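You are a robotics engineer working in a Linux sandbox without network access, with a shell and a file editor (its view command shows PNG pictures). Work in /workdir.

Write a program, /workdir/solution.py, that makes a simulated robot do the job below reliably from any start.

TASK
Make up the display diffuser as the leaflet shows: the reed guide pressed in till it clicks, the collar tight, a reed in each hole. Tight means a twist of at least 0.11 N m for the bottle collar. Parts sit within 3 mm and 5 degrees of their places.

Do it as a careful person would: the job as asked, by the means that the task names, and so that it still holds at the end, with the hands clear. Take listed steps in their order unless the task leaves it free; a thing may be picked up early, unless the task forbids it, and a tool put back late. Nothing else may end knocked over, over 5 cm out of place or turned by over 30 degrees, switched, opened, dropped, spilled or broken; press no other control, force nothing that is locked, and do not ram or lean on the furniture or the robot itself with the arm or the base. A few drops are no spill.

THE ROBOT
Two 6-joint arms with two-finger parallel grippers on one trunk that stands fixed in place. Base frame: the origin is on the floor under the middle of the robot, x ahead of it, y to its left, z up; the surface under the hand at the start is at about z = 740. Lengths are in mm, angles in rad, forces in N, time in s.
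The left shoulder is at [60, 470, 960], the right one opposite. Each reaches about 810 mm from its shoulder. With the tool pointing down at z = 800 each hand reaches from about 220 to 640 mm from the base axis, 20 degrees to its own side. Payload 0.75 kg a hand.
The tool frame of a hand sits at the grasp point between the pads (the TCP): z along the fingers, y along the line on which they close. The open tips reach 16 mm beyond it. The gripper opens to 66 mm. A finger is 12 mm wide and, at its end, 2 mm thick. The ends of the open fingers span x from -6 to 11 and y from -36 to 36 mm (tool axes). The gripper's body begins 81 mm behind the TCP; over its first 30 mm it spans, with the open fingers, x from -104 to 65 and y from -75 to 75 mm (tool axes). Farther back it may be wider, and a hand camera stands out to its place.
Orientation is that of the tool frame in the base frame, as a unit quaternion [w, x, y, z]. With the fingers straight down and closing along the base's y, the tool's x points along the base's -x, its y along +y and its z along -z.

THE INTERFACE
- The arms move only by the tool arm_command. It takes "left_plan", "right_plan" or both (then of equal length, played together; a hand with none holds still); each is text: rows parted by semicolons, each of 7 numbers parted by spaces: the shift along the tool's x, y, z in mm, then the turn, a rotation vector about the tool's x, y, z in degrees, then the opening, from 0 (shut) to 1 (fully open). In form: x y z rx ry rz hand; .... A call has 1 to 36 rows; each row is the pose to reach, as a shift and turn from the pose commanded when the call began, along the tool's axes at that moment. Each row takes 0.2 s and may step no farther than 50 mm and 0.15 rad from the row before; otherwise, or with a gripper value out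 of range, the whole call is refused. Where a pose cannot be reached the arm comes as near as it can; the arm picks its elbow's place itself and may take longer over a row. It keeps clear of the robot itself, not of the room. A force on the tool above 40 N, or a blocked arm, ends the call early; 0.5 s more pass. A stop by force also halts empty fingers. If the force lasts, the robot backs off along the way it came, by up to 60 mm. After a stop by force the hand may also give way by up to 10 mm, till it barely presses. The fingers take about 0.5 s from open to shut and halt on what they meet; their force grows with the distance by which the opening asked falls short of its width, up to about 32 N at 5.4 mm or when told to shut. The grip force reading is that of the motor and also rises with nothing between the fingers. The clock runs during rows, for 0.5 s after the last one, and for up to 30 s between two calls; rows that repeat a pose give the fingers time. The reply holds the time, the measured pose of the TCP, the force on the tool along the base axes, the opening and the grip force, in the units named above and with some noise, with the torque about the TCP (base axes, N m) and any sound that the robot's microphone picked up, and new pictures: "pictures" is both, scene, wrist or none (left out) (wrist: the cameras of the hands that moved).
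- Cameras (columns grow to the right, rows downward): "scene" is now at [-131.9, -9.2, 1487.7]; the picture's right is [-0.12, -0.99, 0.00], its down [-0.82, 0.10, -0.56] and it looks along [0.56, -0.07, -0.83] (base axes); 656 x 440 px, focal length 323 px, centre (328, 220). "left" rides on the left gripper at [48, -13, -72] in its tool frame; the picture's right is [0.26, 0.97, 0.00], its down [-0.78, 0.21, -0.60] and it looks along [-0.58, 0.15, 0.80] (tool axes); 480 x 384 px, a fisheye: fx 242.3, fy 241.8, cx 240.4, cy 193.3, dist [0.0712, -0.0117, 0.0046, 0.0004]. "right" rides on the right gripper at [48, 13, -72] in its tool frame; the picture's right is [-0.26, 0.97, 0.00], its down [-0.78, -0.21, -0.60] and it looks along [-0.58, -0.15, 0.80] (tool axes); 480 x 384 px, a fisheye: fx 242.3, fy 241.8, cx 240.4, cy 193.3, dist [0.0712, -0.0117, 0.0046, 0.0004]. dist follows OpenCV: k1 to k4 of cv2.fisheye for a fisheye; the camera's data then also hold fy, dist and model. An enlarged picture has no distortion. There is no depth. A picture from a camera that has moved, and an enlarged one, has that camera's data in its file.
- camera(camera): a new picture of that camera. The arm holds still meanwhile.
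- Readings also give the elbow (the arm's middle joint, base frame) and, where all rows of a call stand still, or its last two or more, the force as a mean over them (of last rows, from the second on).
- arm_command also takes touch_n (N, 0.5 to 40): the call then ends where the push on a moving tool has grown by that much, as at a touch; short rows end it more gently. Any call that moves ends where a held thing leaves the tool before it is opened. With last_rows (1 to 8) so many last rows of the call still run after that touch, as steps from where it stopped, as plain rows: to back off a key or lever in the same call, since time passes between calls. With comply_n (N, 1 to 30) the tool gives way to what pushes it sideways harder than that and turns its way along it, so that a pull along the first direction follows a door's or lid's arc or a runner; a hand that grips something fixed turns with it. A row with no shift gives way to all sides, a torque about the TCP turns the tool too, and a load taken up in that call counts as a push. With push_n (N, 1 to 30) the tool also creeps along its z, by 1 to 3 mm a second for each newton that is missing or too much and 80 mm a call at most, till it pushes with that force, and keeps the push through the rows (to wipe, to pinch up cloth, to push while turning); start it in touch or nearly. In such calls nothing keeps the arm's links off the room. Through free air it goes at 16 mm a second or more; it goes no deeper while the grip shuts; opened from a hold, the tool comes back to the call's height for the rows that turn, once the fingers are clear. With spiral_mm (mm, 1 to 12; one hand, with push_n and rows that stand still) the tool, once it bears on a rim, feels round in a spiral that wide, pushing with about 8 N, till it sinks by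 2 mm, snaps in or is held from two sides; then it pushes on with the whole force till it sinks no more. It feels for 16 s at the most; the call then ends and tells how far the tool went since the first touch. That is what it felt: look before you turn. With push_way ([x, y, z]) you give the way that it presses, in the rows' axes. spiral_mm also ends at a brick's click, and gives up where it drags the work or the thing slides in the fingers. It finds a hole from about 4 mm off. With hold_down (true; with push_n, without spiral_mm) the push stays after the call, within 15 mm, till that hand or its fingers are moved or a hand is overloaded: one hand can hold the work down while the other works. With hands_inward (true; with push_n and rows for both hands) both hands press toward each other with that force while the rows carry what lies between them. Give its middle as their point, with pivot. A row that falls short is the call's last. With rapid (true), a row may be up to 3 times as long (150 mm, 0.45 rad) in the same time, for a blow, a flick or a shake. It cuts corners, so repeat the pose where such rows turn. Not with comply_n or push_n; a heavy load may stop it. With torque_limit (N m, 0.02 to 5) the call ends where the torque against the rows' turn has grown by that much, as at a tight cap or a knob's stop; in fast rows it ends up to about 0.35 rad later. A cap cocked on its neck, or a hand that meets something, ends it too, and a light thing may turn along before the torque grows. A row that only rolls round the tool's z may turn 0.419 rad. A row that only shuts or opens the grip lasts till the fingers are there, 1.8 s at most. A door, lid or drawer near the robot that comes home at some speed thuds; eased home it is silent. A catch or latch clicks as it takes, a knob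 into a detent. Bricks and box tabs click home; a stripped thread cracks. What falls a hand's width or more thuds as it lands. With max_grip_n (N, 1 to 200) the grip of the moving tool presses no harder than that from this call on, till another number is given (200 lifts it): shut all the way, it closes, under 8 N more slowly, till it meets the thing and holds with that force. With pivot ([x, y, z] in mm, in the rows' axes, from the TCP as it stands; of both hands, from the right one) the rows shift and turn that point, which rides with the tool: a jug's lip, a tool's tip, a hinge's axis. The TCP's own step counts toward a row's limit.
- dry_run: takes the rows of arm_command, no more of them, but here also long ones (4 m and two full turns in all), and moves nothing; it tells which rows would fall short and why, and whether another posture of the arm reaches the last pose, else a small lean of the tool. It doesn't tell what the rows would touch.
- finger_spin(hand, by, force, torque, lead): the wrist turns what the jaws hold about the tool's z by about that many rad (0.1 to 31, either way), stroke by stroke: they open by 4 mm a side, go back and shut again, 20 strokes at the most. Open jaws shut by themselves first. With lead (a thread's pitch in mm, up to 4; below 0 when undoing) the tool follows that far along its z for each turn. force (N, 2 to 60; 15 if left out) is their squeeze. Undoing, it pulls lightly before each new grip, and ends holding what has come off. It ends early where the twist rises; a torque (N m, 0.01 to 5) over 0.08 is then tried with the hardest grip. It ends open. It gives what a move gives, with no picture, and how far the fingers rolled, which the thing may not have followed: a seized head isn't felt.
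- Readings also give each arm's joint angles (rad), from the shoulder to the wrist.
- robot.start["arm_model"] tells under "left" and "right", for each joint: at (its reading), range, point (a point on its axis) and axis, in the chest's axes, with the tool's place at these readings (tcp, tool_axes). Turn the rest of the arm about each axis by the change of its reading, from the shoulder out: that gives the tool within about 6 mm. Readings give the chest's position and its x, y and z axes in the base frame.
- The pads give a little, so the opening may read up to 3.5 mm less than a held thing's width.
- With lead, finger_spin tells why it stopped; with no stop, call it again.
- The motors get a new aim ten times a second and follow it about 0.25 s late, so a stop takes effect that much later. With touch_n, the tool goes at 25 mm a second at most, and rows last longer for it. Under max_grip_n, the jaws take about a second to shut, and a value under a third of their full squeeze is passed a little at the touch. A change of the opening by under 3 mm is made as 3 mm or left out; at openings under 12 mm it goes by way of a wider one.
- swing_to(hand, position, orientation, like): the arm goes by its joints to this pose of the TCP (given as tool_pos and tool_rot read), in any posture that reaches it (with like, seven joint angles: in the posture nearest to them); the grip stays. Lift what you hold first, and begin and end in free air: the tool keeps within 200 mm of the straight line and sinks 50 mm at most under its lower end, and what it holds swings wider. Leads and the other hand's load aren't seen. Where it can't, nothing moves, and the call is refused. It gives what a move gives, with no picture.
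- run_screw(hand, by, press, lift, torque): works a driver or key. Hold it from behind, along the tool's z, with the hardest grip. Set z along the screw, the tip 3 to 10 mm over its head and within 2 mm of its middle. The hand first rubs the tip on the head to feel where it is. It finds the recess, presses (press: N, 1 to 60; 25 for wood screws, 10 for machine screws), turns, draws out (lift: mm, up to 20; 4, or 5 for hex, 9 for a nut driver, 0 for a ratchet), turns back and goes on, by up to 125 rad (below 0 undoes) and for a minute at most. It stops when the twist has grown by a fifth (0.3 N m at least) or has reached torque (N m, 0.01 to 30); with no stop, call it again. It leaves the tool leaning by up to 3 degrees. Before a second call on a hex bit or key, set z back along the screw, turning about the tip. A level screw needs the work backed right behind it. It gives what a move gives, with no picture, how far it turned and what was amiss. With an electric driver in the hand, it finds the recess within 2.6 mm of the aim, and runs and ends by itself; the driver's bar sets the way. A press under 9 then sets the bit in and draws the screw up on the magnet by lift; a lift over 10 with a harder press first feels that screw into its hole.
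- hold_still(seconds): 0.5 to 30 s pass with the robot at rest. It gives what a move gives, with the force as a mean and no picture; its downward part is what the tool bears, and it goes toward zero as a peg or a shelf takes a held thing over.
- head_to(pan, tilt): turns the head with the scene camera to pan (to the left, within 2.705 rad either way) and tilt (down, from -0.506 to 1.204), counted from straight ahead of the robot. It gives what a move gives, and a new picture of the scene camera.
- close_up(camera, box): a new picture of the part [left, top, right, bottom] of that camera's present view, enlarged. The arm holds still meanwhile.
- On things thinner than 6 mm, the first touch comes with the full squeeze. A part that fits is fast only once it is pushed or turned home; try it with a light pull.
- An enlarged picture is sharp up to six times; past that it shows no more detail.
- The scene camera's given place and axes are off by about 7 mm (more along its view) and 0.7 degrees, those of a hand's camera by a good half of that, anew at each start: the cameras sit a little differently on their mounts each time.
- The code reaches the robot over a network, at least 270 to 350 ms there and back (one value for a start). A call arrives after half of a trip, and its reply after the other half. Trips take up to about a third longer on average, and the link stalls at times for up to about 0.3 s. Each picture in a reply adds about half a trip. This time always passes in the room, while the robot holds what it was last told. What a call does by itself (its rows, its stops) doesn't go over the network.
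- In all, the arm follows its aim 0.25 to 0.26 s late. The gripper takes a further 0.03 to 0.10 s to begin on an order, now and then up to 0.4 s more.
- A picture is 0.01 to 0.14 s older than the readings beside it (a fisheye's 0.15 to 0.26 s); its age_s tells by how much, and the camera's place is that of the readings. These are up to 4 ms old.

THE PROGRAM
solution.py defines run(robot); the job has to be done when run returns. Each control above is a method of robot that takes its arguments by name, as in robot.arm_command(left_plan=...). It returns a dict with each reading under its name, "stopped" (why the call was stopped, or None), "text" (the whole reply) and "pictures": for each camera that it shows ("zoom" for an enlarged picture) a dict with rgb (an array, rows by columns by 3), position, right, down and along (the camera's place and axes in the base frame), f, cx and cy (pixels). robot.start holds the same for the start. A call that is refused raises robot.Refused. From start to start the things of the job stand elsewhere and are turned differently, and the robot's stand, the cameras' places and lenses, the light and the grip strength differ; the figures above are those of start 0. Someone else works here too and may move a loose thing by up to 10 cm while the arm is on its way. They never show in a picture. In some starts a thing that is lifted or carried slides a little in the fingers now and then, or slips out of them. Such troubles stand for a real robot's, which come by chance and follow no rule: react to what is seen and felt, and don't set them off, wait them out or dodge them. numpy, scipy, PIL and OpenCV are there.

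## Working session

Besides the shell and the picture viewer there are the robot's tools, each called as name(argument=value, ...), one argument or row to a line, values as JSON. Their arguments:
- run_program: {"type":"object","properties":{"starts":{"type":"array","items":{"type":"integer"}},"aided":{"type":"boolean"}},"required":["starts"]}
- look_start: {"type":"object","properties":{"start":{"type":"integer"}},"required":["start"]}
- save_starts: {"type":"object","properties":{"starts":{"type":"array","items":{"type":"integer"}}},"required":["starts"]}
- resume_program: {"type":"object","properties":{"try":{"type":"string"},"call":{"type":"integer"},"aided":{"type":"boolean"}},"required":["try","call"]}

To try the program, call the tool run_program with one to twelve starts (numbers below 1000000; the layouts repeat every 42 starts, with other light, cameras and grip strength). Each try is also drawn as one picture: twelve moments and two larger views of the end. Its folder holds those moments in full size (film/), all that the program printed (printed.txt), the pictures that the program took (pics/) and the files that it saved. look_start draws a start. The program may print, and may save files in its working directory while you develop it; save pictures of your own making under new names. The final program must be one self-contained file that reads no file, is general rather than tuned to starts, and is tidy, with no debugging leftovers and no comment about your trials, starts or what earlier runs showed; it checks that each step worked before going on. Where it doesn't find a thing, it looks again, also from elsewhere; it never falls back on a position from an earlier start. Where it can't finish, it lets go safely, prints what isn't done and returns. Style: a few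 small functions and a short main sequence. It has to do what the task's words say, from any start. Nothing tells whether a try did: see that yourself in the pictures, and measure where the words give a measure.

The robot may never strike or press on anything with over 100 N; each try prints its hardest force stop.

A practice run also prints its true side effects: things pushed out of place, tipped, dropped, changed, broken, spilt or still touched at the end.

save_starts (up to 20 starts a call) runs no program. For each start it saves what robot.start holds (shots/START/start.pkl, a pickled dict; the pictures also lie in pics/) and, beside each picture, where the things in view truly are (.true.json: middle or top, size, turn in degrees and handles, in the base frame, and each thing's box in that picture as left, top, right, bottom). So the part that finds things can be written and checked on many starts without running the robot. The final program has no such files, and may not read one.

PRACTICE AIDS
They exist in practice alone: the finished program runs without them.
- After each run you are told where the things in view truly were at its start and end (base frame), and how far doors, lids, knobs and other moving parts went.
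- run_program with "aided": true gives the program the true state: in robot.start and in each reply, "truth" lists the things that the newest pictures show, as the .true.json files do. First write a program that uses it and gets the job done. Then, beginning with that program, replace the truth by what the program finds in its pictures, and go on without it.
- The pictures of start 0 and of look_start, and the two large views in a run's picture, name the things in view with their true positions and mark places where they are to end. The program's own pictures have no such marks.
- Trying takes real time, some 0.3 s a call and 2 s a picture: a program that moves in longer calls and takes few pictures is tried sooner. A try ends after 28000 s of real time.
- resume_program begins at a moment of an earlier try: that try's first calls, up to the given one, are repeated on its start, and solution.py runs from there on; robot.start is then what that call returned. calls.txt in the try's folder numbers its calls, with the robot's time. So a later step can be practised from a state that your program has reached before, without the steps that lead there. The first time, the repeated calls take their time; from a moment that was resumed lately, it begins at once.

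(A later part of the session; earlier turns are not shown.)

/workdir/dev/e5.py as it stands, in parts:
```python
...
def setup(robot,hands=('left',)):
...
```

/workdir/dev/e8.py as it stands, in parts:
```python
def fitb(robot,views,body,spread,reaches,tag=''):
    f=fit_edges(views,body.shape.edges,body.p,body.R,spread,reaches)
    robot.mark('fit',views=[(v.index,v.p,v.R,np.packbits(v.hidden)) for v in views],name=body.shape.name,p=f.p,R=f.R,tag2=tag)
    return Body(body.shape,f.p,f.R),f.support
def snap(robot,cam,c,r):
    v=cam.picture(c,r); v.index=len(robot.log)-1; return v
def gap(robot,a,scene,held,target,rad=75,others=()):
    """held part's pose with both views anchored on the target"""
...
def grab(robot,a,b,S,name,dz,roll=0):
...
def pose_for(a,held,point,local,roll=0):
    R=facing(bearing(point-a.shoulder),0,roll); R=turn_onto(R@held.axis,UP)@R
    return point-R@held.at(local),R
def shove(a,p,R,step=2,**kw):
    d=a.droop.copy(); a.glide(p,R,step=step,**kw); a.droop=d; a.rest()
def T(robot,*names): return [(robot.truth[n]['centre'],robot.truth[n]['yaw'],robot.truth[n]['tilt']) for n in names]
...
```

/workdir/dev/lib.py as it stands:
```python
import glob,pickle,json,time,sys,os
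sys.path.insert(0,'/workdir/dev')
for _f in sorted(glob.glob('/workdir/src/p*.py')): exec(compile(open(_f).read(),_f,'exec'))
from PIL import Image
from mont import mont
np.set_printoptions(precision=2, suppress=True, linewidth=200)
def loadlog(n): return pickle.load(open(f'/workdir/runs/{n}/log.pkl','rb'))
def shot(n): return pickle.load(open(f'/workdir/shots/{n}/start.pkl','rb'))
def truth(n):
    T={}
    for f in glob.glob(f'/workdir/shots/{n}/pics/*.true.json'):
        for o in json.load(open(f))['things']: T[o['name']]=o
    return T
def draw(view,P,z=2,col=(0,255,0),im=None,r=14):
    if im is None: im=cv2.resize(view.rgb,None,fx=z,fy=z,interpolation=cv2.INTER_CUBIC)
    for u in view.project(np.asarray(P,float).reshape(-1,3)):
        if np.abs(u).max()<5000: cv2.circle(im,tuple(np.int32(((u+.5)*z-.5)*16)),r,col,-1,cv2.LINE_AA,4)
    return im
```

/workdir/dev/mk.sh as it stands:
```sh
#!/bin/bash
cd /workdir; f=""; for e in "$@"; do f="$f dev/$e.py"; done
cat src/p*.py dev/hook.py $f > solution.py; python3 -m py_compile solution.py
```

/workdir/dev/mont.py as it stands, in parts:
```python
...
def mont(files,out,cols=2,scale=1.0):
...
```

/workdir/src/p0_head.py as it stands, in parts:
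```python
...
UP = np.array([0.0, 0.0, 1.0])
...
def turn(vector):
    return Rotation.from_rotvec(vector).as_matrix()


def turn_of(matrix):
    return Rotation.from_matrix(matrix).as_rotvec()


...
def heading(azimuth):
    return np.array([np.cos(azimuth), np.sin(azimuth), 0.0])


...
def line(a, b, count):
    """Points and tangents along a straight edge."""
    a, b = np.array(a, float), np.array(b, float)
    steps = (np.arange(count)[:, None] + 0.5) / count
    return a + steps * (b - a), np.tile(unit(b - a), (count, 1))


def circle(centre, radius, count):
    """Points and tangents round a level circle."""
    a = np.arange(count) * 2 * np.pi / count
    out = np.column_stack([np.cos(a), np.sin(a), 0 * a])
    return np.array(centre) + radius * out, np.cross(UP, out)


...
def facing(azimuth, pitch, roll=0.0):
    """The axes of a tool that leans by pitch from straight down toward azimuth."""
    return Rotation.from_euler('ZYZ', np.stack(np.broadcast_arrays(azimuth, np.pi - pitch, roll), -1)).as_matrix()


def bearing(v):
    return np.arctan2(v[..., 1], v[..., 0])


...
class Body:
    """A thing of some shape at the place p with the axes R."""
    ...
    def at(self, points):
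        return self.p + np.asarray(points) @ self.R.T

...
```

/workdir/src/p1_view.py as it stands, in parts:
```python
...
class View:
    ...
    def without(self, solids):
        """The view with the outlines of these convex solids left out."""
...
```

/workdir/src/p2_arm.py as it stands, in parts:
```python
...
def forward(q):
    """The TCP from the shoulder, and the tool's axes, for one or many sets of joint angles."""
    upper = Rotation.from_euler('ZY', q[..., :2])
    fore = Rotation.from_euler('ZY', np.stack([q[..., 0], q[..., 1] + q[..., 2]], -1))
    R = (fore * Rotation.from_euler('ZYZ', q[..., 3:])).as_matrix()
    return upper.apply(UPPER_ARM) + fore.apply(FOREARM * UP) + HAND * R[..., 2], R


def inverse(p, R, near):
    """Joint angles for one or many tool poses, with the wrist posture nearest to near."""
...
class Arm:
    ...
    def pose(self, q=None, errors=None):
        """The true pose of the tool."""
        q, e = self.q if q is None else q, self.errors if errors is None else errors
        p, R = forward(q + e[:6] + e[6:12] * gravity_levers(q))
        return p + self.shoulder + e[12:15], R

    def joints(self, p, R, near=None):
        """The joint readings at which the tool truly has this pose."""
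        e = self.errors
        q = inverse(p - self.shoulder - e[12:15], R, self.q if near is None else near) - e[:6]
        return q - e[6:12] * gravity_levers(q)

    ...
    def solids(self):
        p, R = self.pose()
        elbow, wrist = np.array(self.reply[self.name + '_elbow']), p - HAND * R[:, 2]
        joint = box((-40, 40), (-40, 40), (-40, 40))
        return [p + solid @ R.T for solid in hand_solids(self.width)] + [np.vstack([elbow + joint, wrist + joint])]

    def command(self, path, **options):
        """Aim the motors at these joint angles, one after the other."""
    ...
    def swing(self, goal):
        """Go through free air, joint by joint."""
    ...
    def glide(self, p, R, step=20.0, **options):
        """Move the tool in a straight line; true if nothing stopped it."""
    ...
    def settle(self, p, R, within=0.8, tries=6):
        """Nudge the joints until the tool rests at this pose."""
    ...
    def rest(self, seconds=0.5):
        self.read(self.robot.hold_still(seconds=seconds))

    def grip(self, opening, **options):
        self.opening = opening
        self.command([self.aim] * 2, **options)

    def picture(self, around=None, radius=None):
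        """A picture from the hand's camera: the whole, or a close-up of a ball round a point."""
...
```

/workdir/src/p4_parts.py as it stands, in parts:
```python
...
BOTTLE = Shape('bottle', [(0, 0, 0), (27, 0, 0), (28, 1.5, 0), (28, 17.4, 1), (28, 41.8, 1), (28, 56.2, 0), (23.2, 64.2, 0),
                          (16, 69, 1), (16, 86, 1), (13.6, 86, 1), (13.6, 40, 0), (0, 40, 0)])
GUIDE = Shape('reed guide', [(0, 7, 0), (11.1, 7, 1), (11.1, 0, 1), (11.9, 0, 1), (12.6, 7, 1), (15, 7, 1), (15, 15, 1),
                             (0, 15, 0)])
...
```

View /workdir/start0/pics/000_scene.png

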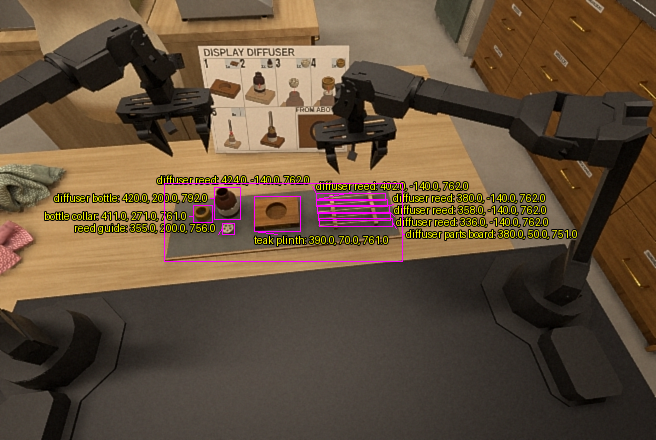

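```bash
cd /workdir; python3 -c "
import json
print(json.dumps(json.load(open('shots/0/pics/000_scene.true.json')))[:5000])"; ls shots/0/pics; ls runs/010_start0 runs/010_start0/film | head -40; tail -5 runs/010_start0/calls.txt; cat dev/mont.py
```

```text
{"time_s": 0.0, "things": [{"name": "diffuser bottle", "centre": [420.0, 200.0, 792.0], "size": [56.0, 56.0, 86.0], "yaw": -90.0, "tilt": 0, "foot_top_z": [749.0, 835.0], "box": [214, 187, 240, 219]}, {"name": "diffuser reed", "centre": [336.0, -140.0, 762.0], "size": [3.0, 3.0, 200.0], "yaw": -180.0, "tilt": 90, "foot_top_z": [760.0, 763.0], "box": [319, 218, 392, 226]}, {"name": "diffuser reed", "centre": [358.0, -140.0, 762.0], "size": [3.0, 3.0, 200.0], "yaw": -180.0, "tilt": 90, "foot_top_z": [760.0, 763.0], "box": [318, 212, 390, 220]}, {"name": "diffuser reed", "centre": [380.0, -140.0, 762.0], "size": [3.0, 3.0, 200.0], "yaw": -180.0, "tilt": 90, "foot_top_z": [760.0, 763.0], "box": [317, 205, 389, 213]}, {"name": "diffuser reed", "centre": [402.0, -140.0, 762.0], "size": [3.0, 3.0, 200.0], "yaw": -180.0, "tilt": 90, "foot_top_z": [760.0, 763.0], "box": [316, 199, 387, 206]}, {"name": "diffuser reed", "centre": [424.0, -140.0, 762.0], "size": [3.0, 3.0, 200.0], "yaw": -180.0, "tilt": 90, "foot_top_z": [760.0, 763.0], "box": [316, 193, 385, 200]}, {"name": "reed guide", "centre": [355.0, 200.0, 756.0], "size": [30.0, 29.0, 15.0], "yaw": -56.0, "tilt": 0, "foot_top_z": [749.0, 764.0], "box": [222, 223, 234, 234]}, {"name": "bottle collar", "centre": [411.0, 271.0, 761.0], "size": [42.0, 42.0, 24.0], "yaw": 16.0, "tilt": 0, "foot_top_z": [749.0, 773.0], "box": [193, 205, 212, 222]}, {"name": "diffuser parts board", "centre": [380.0, 50.0, 751.0], "size": [620.0, 190.0, 23.0], "yaw": -90.0, "tilt": 0, "foot_top_z":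 [740.0, 763.0], "box": [164, 183, 402, 261]}, {"name": "teak plinth", "centre": [390.0, 70.0, 761.0], "size": [120.0, 90.0, 24.0], "yaw": -90.0, "tilt": 0, "foot_top_z": [749.0, 773.0], "box": [254, 196, 300, 231]}]}
000_left.json
000_left.png
000_left.true.json
000_right.json
000_right.png
000_right.true.json
000_scene.json
000_scene.png
000_scene.true.json
runs/010_start0:
calls.txt
film
film.png
log.pkl
pics
printed.txt
solution.py

runs/010_start0/film:
00_0s.png
01_34s.png
02_58s.png
03_92s.png
04_128s.png
05_179s.png
06_223s.png
07_311s.png
08_428s.png
09_557s.png
10_618s.png
11_712s.png
573 708.6 s hold_still
574 709.1 s close_up
575 709.6 s close_up
576 710.9 s arm_command
577 712.3 s hold_still
import sys,numpy as np
from PIL import Image, ImageDraw
def mont(files,out,cols=2,scale=1.0):
    ims=[Image.open(f).convert('RGB') if isinstance(f,str) else Image.fromarray(f) for f in files]
    if scale!=1: ims=[i.resize((int(i.width*scale),int(i.height*scale)),Image.LANCZOS) for i in ims]
    w=max(i.width for i in ims);h=max(i.height for i in ims)
    rows=(len(ims)+cols-1)//cols
    M=Image.new('RGB',(w*cols,h*rows))
    for k,i in enumerate(ims):
        M.paste(i,((k%cols)*w,(k//cols)*h))
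        ImageDraw.Draw(M).text(((k%cols)*w+3,(k//cols)*h+3),files[k].split('/')[-1] if isinstance(files[k],str) else str(k),fill=(0,255,255))
    M.save(out)
if __name__=='__main__':
    mont(sys.argv[3:],'/tmp/m.png',int(sys.argv[1]),float(sys.argv[2]))
```

```bash
cd /workdir; cat > dev/hook.py <<'EOF'

import pickle, time, io, os
np.set_printoptions(precision=2, suppress=True, linewidth=200)
class Recorder:
    def __init__(s, robot):
        s.r=robot; s.start=robot.start; s.Refused=robot.Refused; s.log=[('start',{},dict(robot.start))]; s.truth={}; s.t=0; s.n=0; s.reeds=[]; s.note(robot.start)
    def note(s,r):
        s.t=r.get('time',s.t)
        if r.get('truth'): s.lasttruth=r['truth']; s.reeds=[o for o in r['truth'] if o['name']=='diffuser reed']
        for o in r.get('truth') or []: s.truth[o['name']]=o
    def __getattr__(s,name):
        def f(**kw):
            r=getattr(s.r,name)(**kw); s.n+=1; s.log.append((name,kw,dict(r))); s.note(r); return r
        return f
    def mark(s,tag,**kw): s.log.append(('mark',{'tag':tag},kw))
    def save(s): pickle.dump(s.log,open('log.pkl','wb'))
    def keep(s,name,obj):
        G=globals()
        class P(pickle.Pickler):
            def persistent_id(_,o):
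                if o is s: return 'robot'
                if isinstance(o,(type,Shape)) :
                    for k,v in G.items():
                        if v is o and (isinstance(o,Shape) or o.__module__==G['__name__']): return k
            def reducer_override(_,o):
                if not isinstance(o,(type,Shape,Recorder,tuple)) and type(o).__module__==G['__name__'] and hasattr(o,'__dict__') and not callable(o): return (object.__new__,(type(o),),o.__dict__)
                return NotImplemented
        with open('state_%s.pkl'%name,'wb') as f: P(f).dump((s.n,s.truth,obj))
        print('KEPT',name,'at call',s.n,'t',s.t)
    def load(s,path):
        G=globals()
        class U(pickle.Unpickler):
            def persistent_load(_,k): return s if k=='robot' else G[k]
        s.n,s.truth,obj=U(open(path,'rb')).load(); return obj
EOF
cat > dev/util.py <<'EOF'
def say(a,tag):
    r=a.reply; h=a.name; p,R=a.pose()
    extra=[l for l in r['text'].split('\n') if not l.startswith(('left_','right_','time','chest','head','left joints','right joints'))]
    print('%6.1f'%r['time'],tag,p,'tilt',np.degrees(R[:2,2]),'roll %.2f'%a.q[5],'F',a.force,'T',r[h+'_wrist_torque'],'w',a.width,'g',r[h+'_grip_force'],[e[:260] for e in extra])
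EOF
sed -n '1,/^def T(/p' dev/e8.py >> dev/util.py
cat > dev/e10.py <<'EOF'
def lower(robot,a,scene,held,target,point,local,depth,rad,roll=0,others=()):
    """point: local point of target; local: point of held"""
    for k in range(6):
        bias=-0.5*heading(bearing(target.p-a.shoulder))
        for it in range(2):
            p,R=pose_for(a,held,target.at(point)+3*UP+bias,local,roll); a.settle(p,R,0.6)
            held,target=gap(robot,a,scene,held,target,rad,others)
        p,R=pose_for(a,held,target.at(point)+3*UP+bias,local,roll); a.settle(p,R,0.6); aim=a.aim.copy(); d=a.droop.copy()
        ok=True
        for z in depth:
            shove(a,p-(3+z)*UP,R); pp,RR=a.pose(); print(k,z,'bottom',pp+RR@held.at(local)-target.at(point),a.force)
            if pp[2]>p[2]-3-z+2.5 and z!=depth[-1]: ok=False; break
        if ok: return held,target
        a.command([aim]); a.droop=d; a.rest()
def run(robot):
    robot=Recorder(robot)
    try:
        arms,scene=setup(robot,('left','right')); b=scene.board; a=arms['left']; plinth=Body(Plinth,b.seat)
        robot.keep('cal',(arms,scene))
        held=grab(robot,a,b,BOTTLE,'diffuser bottle',-3)
        p,R=pose_for(a,held,plinth.p+40*UP,-43*UP); a.glide(p,R)
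        held,plinth=lower(robot,a,scene,held,plinth,17*UP,-43*UP,(7,12,18),75)
        p,R=a.pose(); a.grip(66); a.glide(np.r_[p[:2],900],R); a.rest()
        bottle,s=fitb(robot,[snap(robot,a,plinth.p+43*UP,70).without(a.solids())],Body(BOTTLE,plinth.p+43*UP),[2,2,1,.01,.01,.01],(8,5,3,2,2),'seated'); print(bottle.p,T(robot,'diffuser bottle','teak plinth'))
        a.glide(np.r_[p[:2],950],R)
        robot.keep('bottle',(arms,scene,plinth,bottle))
        held=grab(robot,a,b,GUIDE,'reed guide',11+3.5)
        p,R=pose_for(a,held,bottle.p+70*UP,-7.5*UP); a.glide(p+20*UP,R); a.glide(p,R)
        robot.keep('guideheld',(arms,scene,plinth,bottle,held))
        held,bottle=lower(robot,a,scene,held,bottle,43*UP,-7.5*UP,(2,5),45)
        print(T(robot,'reed guide')); say(a,'set'); scene.picture(bottle.p+43*UP,40)
        robot.keep('guideset',(arms,scene,plinth,bottle,held))
        for n in (5,10,15,20,25):
            a.command([a.aim]*8,push_n=n); say(a,'push %d'%n); scene.picture(bottle.p+43*UP,40); print(T(robot,'reed guide','diffuser bottle','teak plinth'))
    finally: robot.save()
EOF
dev/mk.sh e5 util e10
```

```text
(no output)
```

run_program(
  starts=[0],
  aided=true,
)

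```text
start 0: the program ran to its end; ended at 498 s after 380 calls; force stops 0; side effects: df bottle is still touched; df guide is still touched; picture: runs/012_start0/film.png
truly, at the start (base frame, mm): diffuser bottle middle [420.0, 200.0, 792.0], turned -90.0 degrees; diffuser reed middle [336.0, -140.0, 762.0], turned -180.0 degrees; diffuser reed middle [358.0, -140.0, 762.0], turned -180.0 degrees; diffuser reed middle [380.0, -140.0, 762.0], turned -180.0 degrees; diffuser reed middle [402.0, -140.0, 762.0], turned -180.0 degrees; diffuser reed middle [424.0, -140.0, 762.0], turned -180.0 degrees; reed guide middle [355.0, 200.0, 756.0], turned -56.0 degrees; bottle collar middle [411.0, 271.0, 761.0], turned 16.0 degrees; diffuser parts board middle [380.0, 50.0, 751.0], turned -90.0 degrees; teak plinth middle [390.0, 70.0, 761.0], turned -90.0 degrees
truly, at the end (base frame, mm): diffuser bottle middle [391.0, 69.0, 799.0], turned -100.0 degrees; diffuser reed middle [336.0, -140.0, 762.0], turned 180.0 degrees; diffuser reed middle [358.0, -140.0, 762.0], turned 180.0 degrees; diffuser reed middle [380.0, -140.0, 762.0], turned 180.0 degrees; diffuser reed middle [402.0, -140.0, 762.0], turned 180.0 degrees; diffuser reed middle [424.0, -140.0, 762.0], turned 180.0 degrees; reed guide middle [391.0, 66.0, 848.0], turned -52.0 degrees; bottle collar middle [411.0, 271.0, 761.0], turned 16.0 degrees; teak plinth middle [390.0, 71.0, 761.0], turned -90.0 degrees; diffuser parts board middle [380.0, 50.0, 751.0], turned -90.0 degrees; diffuser leaflet middle [733.0, 41.0, 873.0], turned -95.0 degrees
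hors [ 0.33  0.51 -1.62] [-0.16  0.84 -0.03] part [-0.32 -0.31 62.98] [-0.13  0.07] 0.66
  gap: anchors [ 0.3  -0.42 -1.26] [ 0.23 -0.13  0.15] part [-0.66  0.2  62.81] [-0.06 -0.05] 0.63
5 7 bottom [-0.2   0.32 -6.96] [-0.2  0.1  0.8]
5 12 bottom [ -0.7    1.01 -12.97] [ 0.9 -0.6  0.4]
5 18 bottom [ -0.34   0.59 -17.57] [-2.9  3.8  2.5]
[388.63  73.22 799.08] [([388.0, 73.0, 798.0], -102.0, 0), ([389.0, 73.0, 761.0], -90.0, 0)]
KEPT bottle at call 296 t 386.6
 415.2 at [357.19 200.15 771.39] tilt [-0.15  0.26] roll -0.01 F [ 0.3  0.6 -1.8] T [0.03, 0.06, -0.03] w 65.8 g 0.1 []
 418.1 shut [358.57 198.85 772.91] tilt [-0.07  0.19] roll -0.01 F [-2.   0.9  0.6] T [-0.06, -0.03, 0.01] w 28.8 g 32.2 []
 423.0 lifted [359.68 198.23 916.2 ] tilt [ 0.66 -0.72] roll -0.01 F [ 0.4  0.4 -2.3] T [-0.09, -0.05, -0.03] w 28.8 g 31.7 []
KEPT guideheld at call 324 t 426.6
  gap: anchors [ 0.27 -0.11 -0.88] [-0.13  0.35 -0.4 ] part [ 0.77  0.2  55.37] [-0.19  3.17] 0.41
  gap: anchors [ 0.49 -0.38 -0.63] [ 0.06 -0.14  0.33] part [-0.98  2.02 52.7 ] [ 0.32 -3.16] 0.91
0 2 bottom [-1.62 -0.56  0.02] [-2.7  2.6  6.6]
0 5 bottom [-0.71 -2.21  0.3 ] [ 1.7 -1.4 11.9]
[([388.0, 71.0, 848.0], -53.0, 1)]
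 481.8 set [389.11  68.67 864.17] tilt [0.13 0.04] roll -0.02 F [ 1.7 -1.4 11.9] T [0.08, 0.24, -0.03] w 27.8 g 31.6 []
KEPT guideset at call 370 t 481.8
 484.9 push 5 [389.    68.96 864.05] tilt [0.1  0.09] roll -0.02 F [ 1.  -2.7  7.3] T [0.05, 0.16, 0.03] w 27.8 g 32.4 []
[([388.0, 71.0, 848.0], -53.0, 1), ([389.0, 72.0, 798.0], -102.0, 0), ([389.0, 72.0, 761.0], -90.0, 0)]
 487.9 push 10 [389.42  68.38 864.1 ] tilt [ 0.24 -0.07] roll -0.02 F [ 0.  -0.9 10.6] T [-0.01, 0.21, 0.02] w 27.8 g 32.2 []
[([388.0, 71.0, 848.0], -53.0, 1), ([389.0, 72.0, 798.0], -101.0, 0), ([389.0, 72.0, 761.0], -90.0, 0)]
 491.0 push 15 [390.08  67.69 864.15] tilt [ 0.53 -0.58] roll -0.02 F [-0.1 -1.5 16.6] T [0.03, 0.32, 0.02] w 27.8 g 32.1 []
[([389.0, 70.0, 848.0], -53.0, 1), ([390.0, 71.0, 798.0], -101.0, 1), ([389.0, 72.0, 761.0], -90.0, 0)]
 494.1 push 20 [390.64  66.62 863.91] tilt [ 0.83 -0.98] roll -0.02 F [-2.7  1.7 20.1] T [0.05, 0.42, -0.02] w 27.8 g 32.1 []
[([389.0, 68.0, 848.0], -52.0, 2), ([390.0, 70.0, 798.0], -100.0, 1), ([390.0, 72.0, 761.0], -90.0, 0)]
 497.2 push 25 [392.46  64.38 863.17] tilt [ 1.45 -1.74] roll -0.02 F [-2.3  2.2 25.7] T [-0.02, 0.48, -0.04] w 28.0 g 31.9 []
[([391.0, 66.0, 848.0], -52.0, 6), ([390.0, 69.0, 799.0], -100.0, 3), ([390.0, 71.0, 761.0], -90.0, 0)]
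```

```bash
cd /workdir; cut -c1-200 runs/012_start0/printed.txt | head -70; ls runs/012_start0; ls runs/012_start0/pics | tail -24
```

```text
board [6. 0.]
93
[ 0.99  0.01 -0.39 -3.48 -0.87  1.14 -0.   -0.03 -0.17 -0.2  -0.02 -0.  ] [-7.03  4.46 -0.74 -6.47  2.02  1.84] [-0.07  0.46  0.04]
53
[ 0.37  0.55 -0.4  -3.11  0.96  1.08  0.    0.01  0.4   0.24  0.12 -0.  ] [ 1.08  4.89  2.72  3.29  0.55 -0.51] [0.26 0.06 0.04]
KEPT cal at call 58 t 88.5
 111.8 at [421.7  198.5  790.19] tilt [0.21 0.22] roll -0.02 F [-0.4 -0.3 -2.6] T [0.02, 0.06, -0.04] w 66.0 g 0.1 []
 114.8 shut [422.1  198.18 791.04] tilt [0.21 0.14] roll -0.02 F [-1.4  1.8  0.4] T [-0.08, -0.02, -0.01] w 54.8 g 32.2 []
 119.4 lifted [421.42 198.84 911.93] tilt [ 0.1  -0.04] roll -0.02 F [-0.4 -0.8 -3.8] T [-0.01, -0.1, 0.01] w 54.8 g 31.3 []
  gap: anchors [ 0.68  0.62 -1.15] [0.54 1.17 0.15] part [ 1.56 -2.18 67.46] [-0.2  0.3] 0.69
  gap: anchors [ 0.02 -0.6  -1.03] [-0.44 -0.14  0.19] part [ 0.3  -0.46 64.25] [-0.13  0.26] 0.70
0 7 bottom [ 1.59 -1.73 -1.27] [-2.1  2.4  4.2]
  gap: anchors [ 0.38 -0.23 -1.34] [-0.05  0.08  0.13] part [-0.17  0.46 62.98] [-0.37  0.11] 0.68
  gap: anchors [ 0.47 -0.33 -1.51] [ 0.08 -0.   -0.01] part [-0.53  0.77 62.53] [-0.34  0.  ] 0.67
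1 7 bottom [ 1.49 -1.28 -1.81] [-2.4  2.6  3.3]
  gap: anchors [ 0.46 -0.45 -1.4 ] [ 0.11 -0.11 -0.01] part [-0.22  0.47 63.04] [0.04 0.16] 0.66
  gap: anchors [ 0.48 -0.31 -1.61] [ 0.06  0.07 -0.11] part [-0.29  0.42 63.24] [0.06 0.17] 0.67
2 7 bottom [ 1.47 -1.89 -1.55] [-1.2  0.5  6.9]
  gap: anchors [ 0.43 -0.48 -1.46] [-0.02 -0.07 -0.07] part [ 0.47 -0.73 64.2 ] [-0.31  0.44] 0.67
  gap: anchors [ 0.37 -0.43 -1.31] [ 0.2  -0.01  0.13] part [ 0.72  0.57 63.24] [-0.27  0.05] 0.67
3 7 bottom [ 0.94 -0.65 -4.13] [-1.3  3.2  4.6]
  gap: anchors [-0.93  1.14 -1.55] [-1.28  1.62 -0.16] part [ 0.37 -1.13 63.54] [-0.05  0.27] 0.66
  gap: anchors [ 0.14 -0.55 -1.1 ] [ 0.06 -0.02  0.15] part [ 1.31  1.07 64.25] [-0.49 -0.07] 0.62
4 7 bottom [ 1.24 -0.62 -4.28] [-0.6 -0.1  4.5]
  gap: anchors [ 0.33  0.51 -1.62] [-0.16  0.84 -0.03] part [-0.32 -0.31 62.98] [-0.13  0.07] 0.66
  gap: anchors [ 0.3  -0.42 -1.26] [ 0.23 -0.13  0.15] part [-0.66  0.2  62.81] [-0.06 -0.05] 0.63
5 7 bottom [-0.2   0.32 -6.96] [-0.2  0.1  0.8]
5 12 bottom [ -0.7    1.01 -12.97] [ 0.9 -0.6  0.4]
5 18 bottom [ -0.34   0.59 -17.57] [-2.9  3.8  2.5]
[388.63  73.22 799.08] [([388.0, 73.0, 798.0], -102.0, 0), ([389.0, 73.0, 761.0], -90.0, 0)]
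KEPT bottle at call 296 t 386.6
 415.2 at [357.19 200.15 771.39] tilt [-0.15  0.26] roll -0.01 F [ 0.3  0.6 -1.8] T [0.03, 0.06, -0.03] w 65.8 g 0.1 []
 418.1 shut [358.57 198.85 772.91] tilt [-0.07  0.19] roll -0.01 F [-2.   0.9  0.6] T [-0.06, -0.03, 0.01] w 28.8 g 32.2 []
 423.0 lifted [359.68 198.23 916.2 ] tilt [ 0.66 -0.72] roll -0.01 F [ 0.4  0.4 -2.3] T [-0.09, -0.05, -0.03] w 28.8 g 31.7 []
KEPT guideheld at call 324 t 426.6
  gap: anchors [ 0.27 -0.11 -0.88] [-0.13  0.35 -0.4 ] part [ 0.77  0.2  55.37] [-0.19  3.17] 0.41
  gap: anchors [ 0.49 -0.38 -0.63] [ 0.06 -0.14  0.33] part [-0.98  2.02 52.7 ] [ 0.32 -3.16] 0.91
0 2 bottom [-1.62 -0.56  0.02] [-2.7  2.6  6.6]
0 5 bottom [-0.71 -2.21  0.3 ] [ 1.7 -1.4 11.9]
[([388.0, 71.0, 848.0], -53.0, 1)]
 481.8 set [389.11  68.67 864.17] tilt [0.13 0.04] roll -0.02 F [ 1.7 -1.4 11.9] T [0.08, 0.24, -0.03] w 27.8 g 31.6 []
KEPT guideset at call 370 t 481.8
 484.9 push 5 [389.    68.96 864.05] tilt [0.1  0.09] roll -0.02 F [ 1.  -2.7  7.3] T [0.05, 0.16, 0.03] w 27.8 g 32.4 []
[([388.0, 71.0, 848.0], -53.0, 1), ([389.0, 72.0, 798.0], -102.0, 0), ([389.0, 72.0, 761.0], -90.0, 0)]
 487.9 push 10 [389.42  68.38 864.1 ] tilt [ 0.24 -0.07] roll -0.02 F [ 0.  -0.9 10.6] T [-0.01, 0.21, 0.02] w 27.8 g 32.2 []
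[([388.0, 71.0, 848.0], -53.0, 1), ([389.0, 72.0, 798.0], -101.0, 0), ([389.0, 72.0, 761.0], -90.0, 0)]
 491.0 push 15 [390.08  67.69 864.15] tilt [ 0.53 -0.58] roll -0.02 F [-0.1 -1.5 16.6] T [0.03, 0.32, 0.02] w 27.8 g 32.1 []
[([389.0, 70.0, 848.0], -53.0, 1), ([390.0, 71.0, 798.0], -101.0, 1), ([389.0, 72.0, 761.0], -90.0, 0)]
 494.1 push 20 [390.64  66.62 863.91] tilt [ 0.83 -0.98] roll -0.02 F [-2.7  1.7 20.1] T [0.05, 0.42, -0.02] w 27.8 g 32.1 []
[([389.0, 68.0, 848.0], -52.0, 2), ([390.0, 70.0, 798.0], -100.0, 1), ([390.0, 72.0, 761.0], -90.0, 0)]
 497.2 push 25 [392.46  64.38 863.17] tilt [ 1.45 -1.74] roll -0.02 F [-2.3  2.2 25.7] T [-0.02, 0.48, -0.04] w 28.0 g 31.9 []
[([391.0, 66.0, 848.0], -52.0, 6), ([390.0, 69.0, 799.0], -100.0, 3), ([390.0, 71.0, 761.0], -90.0, 0)]
calls.txt
film
film.png
log.pkl
pics
printed.txt
solution.py
state_bottle.pkl
state_cal.pkl
state_guideheld.pkl
state_guideset.pkl
334_zoom.json
334_zoom.png
340_zoom.json
340_zoom.png
379_zoom.json
379_zoom.png
380_zoom.json
380_zoom.png
395_zoom.json
395_zoom.png
396_zoom.json
396_zoom.png
413_zoom.json
413_zoom.png
416_zoom.json
416_zoom.png
418_zoom.json
418_zoom.png
420_zoom.json
420_zoom.png
422_zoom.json
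422_zoom.png
424_zoom.json
424_zoom.png
```

```bash
cd /workdir; python3 dev/mont.py 3 0.8 runs/012_start0/pics/{395,396,413,416,422,424}_zoom.png
```

```text
(no output)
```

View /tmp/m.png

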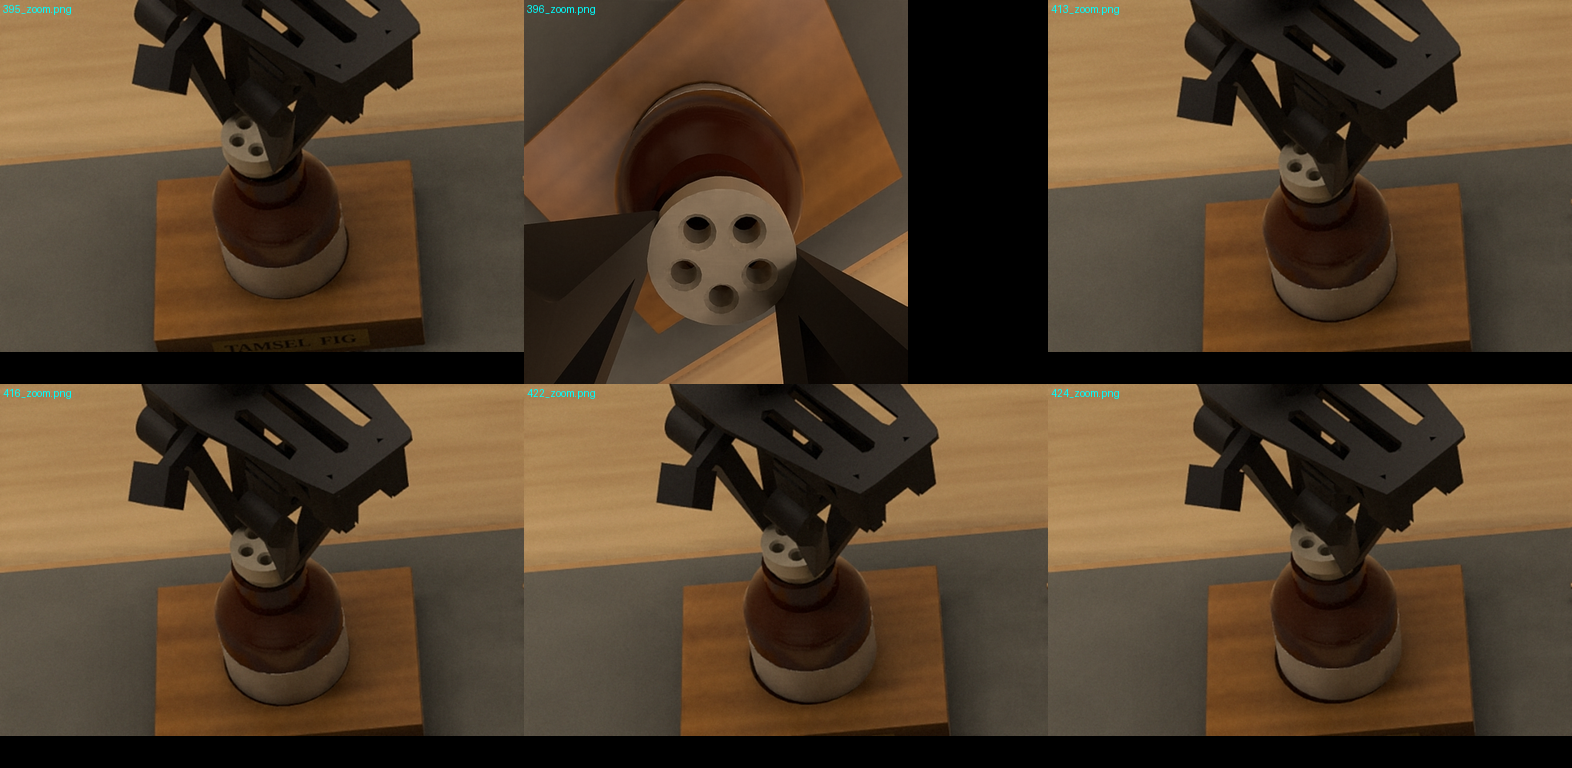

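```bash
cd /workdir; cat dev/e9.py; cat dev/t8.py; cat > dev/e11.py <<'EOF'
def run(robot):
    robot=Recorder(robot); rng=np.random.default_rng(2)
    try:
        arms,scene=robot.load('/workdir/runs/012_start0/state_cal.pkl'); b=scene.board; a=arms['left']
        R=facing(bearing(b.seat-a.shoulder),0); p=b.seat+150*UP
        a.swing(a.joints(p,R)); a.rest(); base=a.aim.copy()
        def note(tag):
            for k in range(2):
                a.rest(1.0); robot.mark('id',aim=a.aim.copy(),q=a.q.copy(),F=a.force,T=a.reply['left_wrist_torque'],kind=tag,k=k,t=robot.t)
        p0,R0=forward(base)
        for i in range(16):
            a.command([inverse(p0-i*1.5*UP,R0,base)]); note('down')
        for i in range(16):
            a.command([inverse(p0-(24-i*1.5)*UP,R0,base)]*4); note('up4')
        for i in range(60):
            a.command([base+rng.normal(size=6)*[.004,.01,.01,.006,.006,.006]]*(1+3*(i%2))); note('rand')
        for i in range(12):
            a.command([inverse(p0+12*UP,R0,base)]); note('top')
            a.command([inverse(p0+z*UP,R0,base) for z in (9,6,3,0)]); note('rep')
    finally: robot.save()
EOF
dev/mk.sh e5 util e11
```

```text
def run(robot):
    robot=Recorder(robot); rng=np.random.default_rng(0); np.set_printoptions(precision=1)
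    try:
        a=Arm(robot,'left'); p0=np.array([390,70,900.]); R0=facing(-0.88,0.0)
        a.swing(a.joints(p0,R0)); a.glide(p0+5,R0); base=a.aim.copy(); a.rest(); q0=a.q.copy()
        def show(tag): print(tag,(a.q-q0)*1000,a.pose()[0]-p0-5)
        for s in (1,2,4,8,15): a.rest(s); show('creep %d'%s)
        for k in range(5):
            a.command([base+0.03*np.array([1,-1,1,1,1,1])]*3+[base]*3); show('same side'); a.rest(); show('   rest')
        for k in range(5):
            kick=rng.normal(0,0.02,6); amp=np.linspace(2.0,0.3,16)*(-1)**np.arange(16)
            a.command([base+kick]*2+[base+x*a.PLAY for x in np.repeat(amp,2)]+[base]*2); a.rest(); show('degauss2')
        for k in range(5):
            kick=rng.normal(0,0.02,6); amp=np.linspace(2.5,0.3,24)*(-1)**np.arange(24)
            a.command([base+kick]*2+[base+x*a.PLAY for x in amp]+[base]*2); a.rest(); show('degauss1')
        for k in range(6):
            a.command([base+1e-4*(k%2)]); a.rest(); show('tiny')
        for j in (0,1,2,4):
            aim=base.copy(); out=[]
            for sg in (1,-1):
                for k in range(8):
                    aim[j]+=sg*a.PLAY[j]*0.5; a.command([aim]); out.append((a.q-q0)*1000)
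            print('stair',j); print(np.array(out).T)
    finally: robot.save()
from lib import *
log=loadlog('007_start9'); H=[]
for n,kw,r in log:
    if n in('camera','close_up'): last=r['pictures']['zoom' if n=='close_up' else kw['camera']]
    if n=='mark' and kw['tag']=='hand': H.append((View(last).placed(*r['cam']),r['pose'],r['width']))
def ortho(v,pose,ax,s=3.0):
    p,R=pose; a,z=np.meshgrid(np.arange(-130,110,1/s),np.arange(-230,30,1/s),indexing='ij'); P=np.zeros(a.shape+(3,)); P[...,ax]=a; P[...,2]=z
    im=v.sample(v.rgb,v.project(P@R.T+p)); im=np.uint8(255*(im/255.)**0.6)
    for g in range(-120,110,20): cv2.line(im,(0,int((g+130)*s)),(im.shape[1],int((g+130)*s)),(0,200,0) if g else (255,0,0),1); cv2.putText(im,str(g),(2,int((g+130)*s)),0,.45,(255,255,0))
    for g in range(-220,30,20): cv2.line(im,(int((g+230)*s),0),(int((g+230)*s),im.shape[0]),(0,200,0) if g else (255,0,0),1); cv2.putText(im,str(g),(int((g+230)*s),12),0,.45,(255,255,0))
    return im
for v,(p,R),w in H: print((v.p-p)@R,w)
mont([ortho(*H[2][:2],1),ortho(*H[3][:2],1),ortho(*H[6][:2],0),ortho(*H[7][:2],0)],'/tmp/m.png',2)
```

resume_program(
  try="012_start0",
  call=58,
  aided=true,
)

```text
start 0: the program ran to its end; ended at 697 s after 350 calls; force stops 0; side effects: none; picture: runs/013_start0/film.png
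truly, at the start (base frame, mm): diffuser bottle middle [420.0, 200.0, 792.0], turned -90.0 degrees; diffuser reed middle [336.0, -140.0, 762.0], turned -180.0 degrees; diffuser reed middle [358.0, -140.0, 762.0], turned -180.0 degrees; diffuser reed middle [380.0, -140.0, 762.0], turned -180.0 degrees; diffuser reed middle [402.0, -140.0, 762.0], turned -180.0 degrees; diffuser reed middle [424.0, -140.0, 762.0], turned -180.0 degrees; reed guide middle [355.0, 200.0, 756.0], turned -56.0 degrees; bottle collar middle [411.0, 271.0, 761.0], turned 16.0 degrees; diffuser parts board middle [380.0, 50.0, 751.0], turned -90.0 degrees; teak plinth middle [390.0, 70.0, 761.0], turned -90.0 degrees
truly, at the end (base frame, mm): diffuser bottle middle [420.0, 200.0, 792.0], turned -90.0 degrees; diffuser reed middle [336.0, -140.0, 762.0], turned -180.0 degrees; diffuser reed middle [358.0, -140.0, 762.0], turned -180.0 degrees; diffuser reed middle [380.0, -140.0, 762.0], turned -180.0 degrees; diffuser reed middle [402.0, -140.0, 762.0], turned -180.0 degrees; diffuser reed middle [424.0, -140.0, 762.0], turned -180.0 degrees; reed guide middle [355.0, 200.0, 756.0], turned -56.0 degrees; bottle collar middle [411.0, 271.0, 761.0], turned 16.0 degrees; teak plinth middle [390.0, 70.0, 761.0], turned -90.0 degrees; diffuser parts board middle [380.0, 50.0, 751.0], turned -90.0 degrees; diffuser leaflet middle [733.0, 41.0, 873.0], turned -95.0 degrees
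```

```bash
cd /workdir; cat > dev/t9.py <<'EOF'
from lib import *
log=loadlog('013_start0'); M=[r for n,kw,r in log if n=='mark' and kw['tag']=='id']
def jac(q):
    P,R=forward(q+np.vstack([np.zeros(6),1e-5*np.eye(6)])); return np.hstack([(P[1:]-P[0])/1e3,turn_of(R[1:]@R[0].T)]).T/1e-5
aim=np.array([m['aim'] for m in M]); q=np.array([m['q'] for m in M]); tau=np.array([jac(m['q']).T@np.r_[m['F'],m['T']] for m in M]); kind=np.array([m['kind'] for m in M])
np.set_printoptions(precision=2)
print('sensor noise',np.std(tau[0::2]-tau[1::2],0)/1.41)
res=[]
for j in range(6):
    s=kind=='rand'; A=np.column_stack([(aim-q)[:,j],np.ones(len(q))]); c=np.linalg.lstsq(A[s],tau[s,j],rcond=None)[0]; res.append(tau[:,j]-A@c); print(j,c,'res',res[-1][s].std(),'range',tau[:,j].min(),tau[:,j].max())
import matplotlib; matplotlib.use('Agg'); import matplotlib.pyplot as plt
f,ax=plt.subplots(4,3,figsize=(16,12))
for j in range(6):
    for k,cn in enumerate(('down','up4','rand','top','rep')):
        s=kind==cn; ax.flat[j].plot((aim-q)[s,j]*1e3,tau[s,j],'.',label=cn)
    ax.flat[6+j].plot((aim[:,j]-aim[0,j])*1e3); ax.flat[6+j].plot((q[:,j]-aim[0,j])*1e3)
ax.flat[0].legend(); plt.tight_layout(); plt.savefig('/tmp/m.png',dpi=90)
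EOF
python3 dev/t9.py
```

```text
sensor noise [0.24 0.25 0.23 0.09 0.13 0.02]
0 [-32.25   0.  ] res 0.2531739199776773 range -0.8089753793170018 0.8212128670078502
1 [-14.77  -0.28] res 0.5615180862636231 range -1.4188627941089293 1.6333683100960246
2 [-74.92  -0.76] res 0.9274063998088217 range -2.0876015966359565 2.0562468033039
3 [-3.82 -0.  ] res 0.10282336688484936 range -0.32621919352516954 0.3063232655295468
4 [-57.98  -0.08] res 0.7314579981583723 range -1.6199710255301545 1.4400699188721666
5 [-7.4  -0.01] res 0.033464766033114074 range -0.09397628406767751 0.09155050421946434Traceback (most recent call last):
  File "/workdir/dev/t9.py", line 11, in <module>
    import matplotlib; matplotlib.use('Agg'); import matplotlib.pyplot as plt
    ^^^^^^^^^^^^^^^^^
ModuleNotFoundError: No module named 'matplotlib'
```

```bash
cd /workdir; cat >> dev/lib.py <<'EOF'
COL=[(200,0,0),(0,140,0),(0,0,220),(200,120,0),(150,0,150),(0,150,150),(0,0,0)]
def plot(series,title='',w=500,h=300,lines=False):
    im=np.full((h,w,3),255,np.uint8); S=[(np.asarray(x,float),np.asarray(y,float)) for x,y in series if len(x)]
    X=np.concatenate([s[0] for s in S]); Y=np.concatenate([s[1] for s in S]); x0,x1,y0,y1=X.min(),X.max()+1e-9,Y.min(),Y.max()+1e-9
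    f=lambda x,y:np.int32(np.column_stack([45+(x-x0)/(x1-x0)*(w-55),h-20-(y-y0)/(y1-y0)*(h-40)]))
    for t in np.linspace(0,1,5):
        u=f(np.array([x0+t*(x1-x0)]),np.array([y0+t*(y1-y0)]))[0]; cv2.line(im,(45,u[1]),(w,u[1]),(225,)*3); cv2.line(im,(u[0],20),(u[0],h-20),(225,)*3)
        cv2.putText(im,'%.3g'%(y0+t*(y1-y0)),(0,u[1]+4),0,.38,(0,0,0)); cv2.putText(im,'%.4g'%(x0+t*(x1-x0)),(u[0]-25,h-5),0,.38,(0,0,0))
    for k,(x,y) in enumerate(S):
        P=f(x,y)
        if lines: cv2.polylines(im,[P],False,COL[k%7],1,cv2.LINE_AA)
        else:
            for u in P: cv2.circle(im,tuple(u),2,COL[k%7],-1)
    cv2.putText(im,title,(60,14),0,.45,(0,0,0)); return im
EOF
sed -i '/^import matplotlib/,$d' dev/t9.py; cat >> dev/t9.py <<'EOF'
ims=[plot([((aim-q)[kind==c,j]*1e3,tau[kind==c,j]) for c in ('down','up4','rand','top','rep')],'tau vs aim-q j%d'%(j+1)) for j in range(6)]
n=np.arange(len(q))
ims+=[plot([(n,(aim-q)[:,j]*1e3),(n,-tau[:,j]*10),(n,(aim[:,j]-aim[0,j])*1e3/3)],'aim-q, -10tau, aim/3 j%d'%(j+1),lines=True) for j in (1,2,4)]
mont(ims,'/tmp/m.png',3)
EOF
python3 dev/t9.py >/dev/null
```

```text
(no output)
```

View /tmp/m.png

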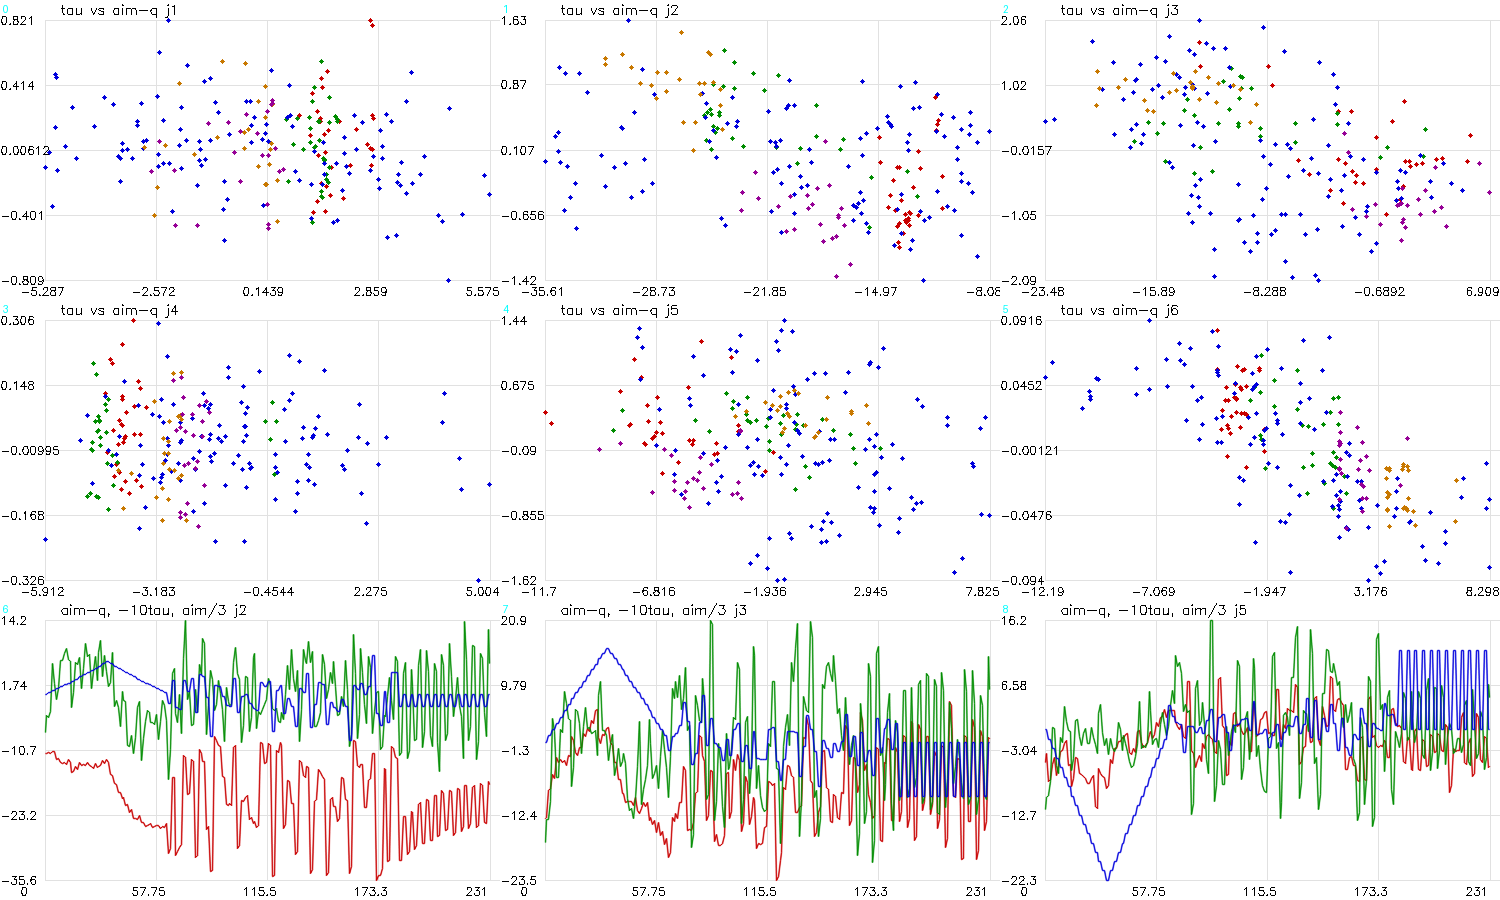

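```bash
cd /workdir; sed -i '/^ims=/,$d' dev/t9.py; cat >> dev/t9.py <<'EOF'
P,R=forward(q); Pa,Ra=forward(aim); F=turn(-aim[0,0]*UP); E=(P-Pa)@F.T
np.set_printoptions(precision=1)
for c in('down','up4','top','rep'):
    s=np.where(kind==c)[0][1::2]; print(c); print(E[s].T); print(((aim-q)[s]*1e3).T[[1,2,4]])
EOF
python3 dev/t9.py | tail -n +8
```

```text
down
[[-4.4 -4.  -2.9 -2.5 -2.1 -2.  -2.3 -2.2 -2.2 -2.3 -2.  -1.9 -1.4 -1.7 -2.2 -2. ]
 [-0.6 -0.6 -0.6 -0.6 -0.3 -0.1  0.   0.   0.1  0.  -0.   0.1  0.3  0.1  0.1 -0. ]
 [-9.6 -8.2 -7.5 -7.4 -7.9 -8.1 -7.5 -7.6 -8.1 -7.3 -6.8 -6.5 -6.4 -5.7 -7.1 -6.5]]
[[-11.4 -11.4 -11.  -12.4 -13.3 -13.4 -13.1 -14.9 -14.4 -13.7 -13.7 -13.7 -14.2 -14.1 -13.7 -13.2]
 [-12.8  -7.9  -6.2  -3.5  -3.4  -4.   -2.5   0.2  -2.3  -0.8   1.    1.9   3.2   5.6  -0.2   1.1]
 [ -3.5  -7.5  -4.2  -5.4  -3.2  -1.7  -5.2  -7.2  -4.2  -6.6  -7.3  -8.   -6.8 -11.7  -6.5  -7.2]]
up4
[[ -1.9  -2.2  -2.6  -3.3  -3.9  -4.1  -4.7  -4.6  -4.6  -4.6  -4.5  -4.8  -4.9  -4.8  -4.8  -5.1]
 [  0.    0.    0.1   0.3   0.2   0.2   0.    0.1   0.1   0.1  -0.1   0.2   0.2  -0.3  -0.4  -0.2]
 [ -6.1  -8.2 -10.  -11.6 -12.8 -13.9 -14.3 -15.1 -15.6 -15.7 -16.  -16.6 -17.  -17.1 -17.6 -17.7]]
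[[-13.2 -15.5 -17.3 -18.8 -19.8 -21.2 -22.  -23.9 -23.3 -24.6 -25.1 -24.8 -25.4 -25.2 -25.3 -24.8]
 [  2.5  -0.6  -3.5  -6.4  -8.8 -10.1 -10.   -9.4 -12.1 -10.2 -10.3 -12.9 -13.3 -13.7 -15.3 -16.4]
 [ -8.3  -5.1  -2.8  -1.8  -1.3  -0.6  -3.7  -3.5  -0.1  -2.7  -2.   -0.3  -0.7   0.5   1.9   1.7]]
top
[[ -4.1  -4.6  -5.   -3.9  -3.8  -4.4  -4.9  -3.9  -5.3  -4.4  -5.1  -4.4]
 [  2.1   1.8   1.4   1.    0.7   0.8   0.4   0.4   0.5   0.5   0.4   0.5]
 [-20.  -19.5 -19.8 -17.9 -17.7 -18.  -18.3 -16.5 -19.  -16.8 -18.5 -16.8]]
[[-31.8 -30.2 -29.  -28.7 -28.1 -27.2 -26.  -26.4 -25.4 -24.7 -25.2 -24.7]
 [-11.8 -12.9 -16.1 -10.1 -10.6 -13.2 -16.5  -9.4 -19.8 -13.4 -18.5 -13.4]
 [  0.1  -1.3   0.2  -1.7  -1.1  -1.    0.3  -3.3   2.5  -1.4   1.8  -1.4]]
rep
[[ -1.9  -1.5  -1.6  -1.8  -2.2  -1.8  -1.   -2.2  -1.6  -1.4  -1.5  -1.7]
 [  1.8   1.5   1.1   0.9   0.7   0.6   0.4   0.4   0.4   0.4   0.4   0.3]
 [-12.  -10.8 -10.1 -10.3 -10.8 -10.2  -7.9 -10.4  -8.8  -8.4  -8.8  -8.8]]
[[-23.5 -22.6 -20.7 -20.4 -19.4 -19.1 -18.8 -18.3 -17.4 -17.6 -17.5 -17.3]
 [  0.8   3.2   2.2   1.   -2.5  -0.9   6.2  -3.    0.9   2.5   0.9   0.6]
 [ -5.   -6.1  -6.   -5.4  -3.3  -3.2  -8.4  -3.1  -5.2  -6.4  -4.9  -5.4]]
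```

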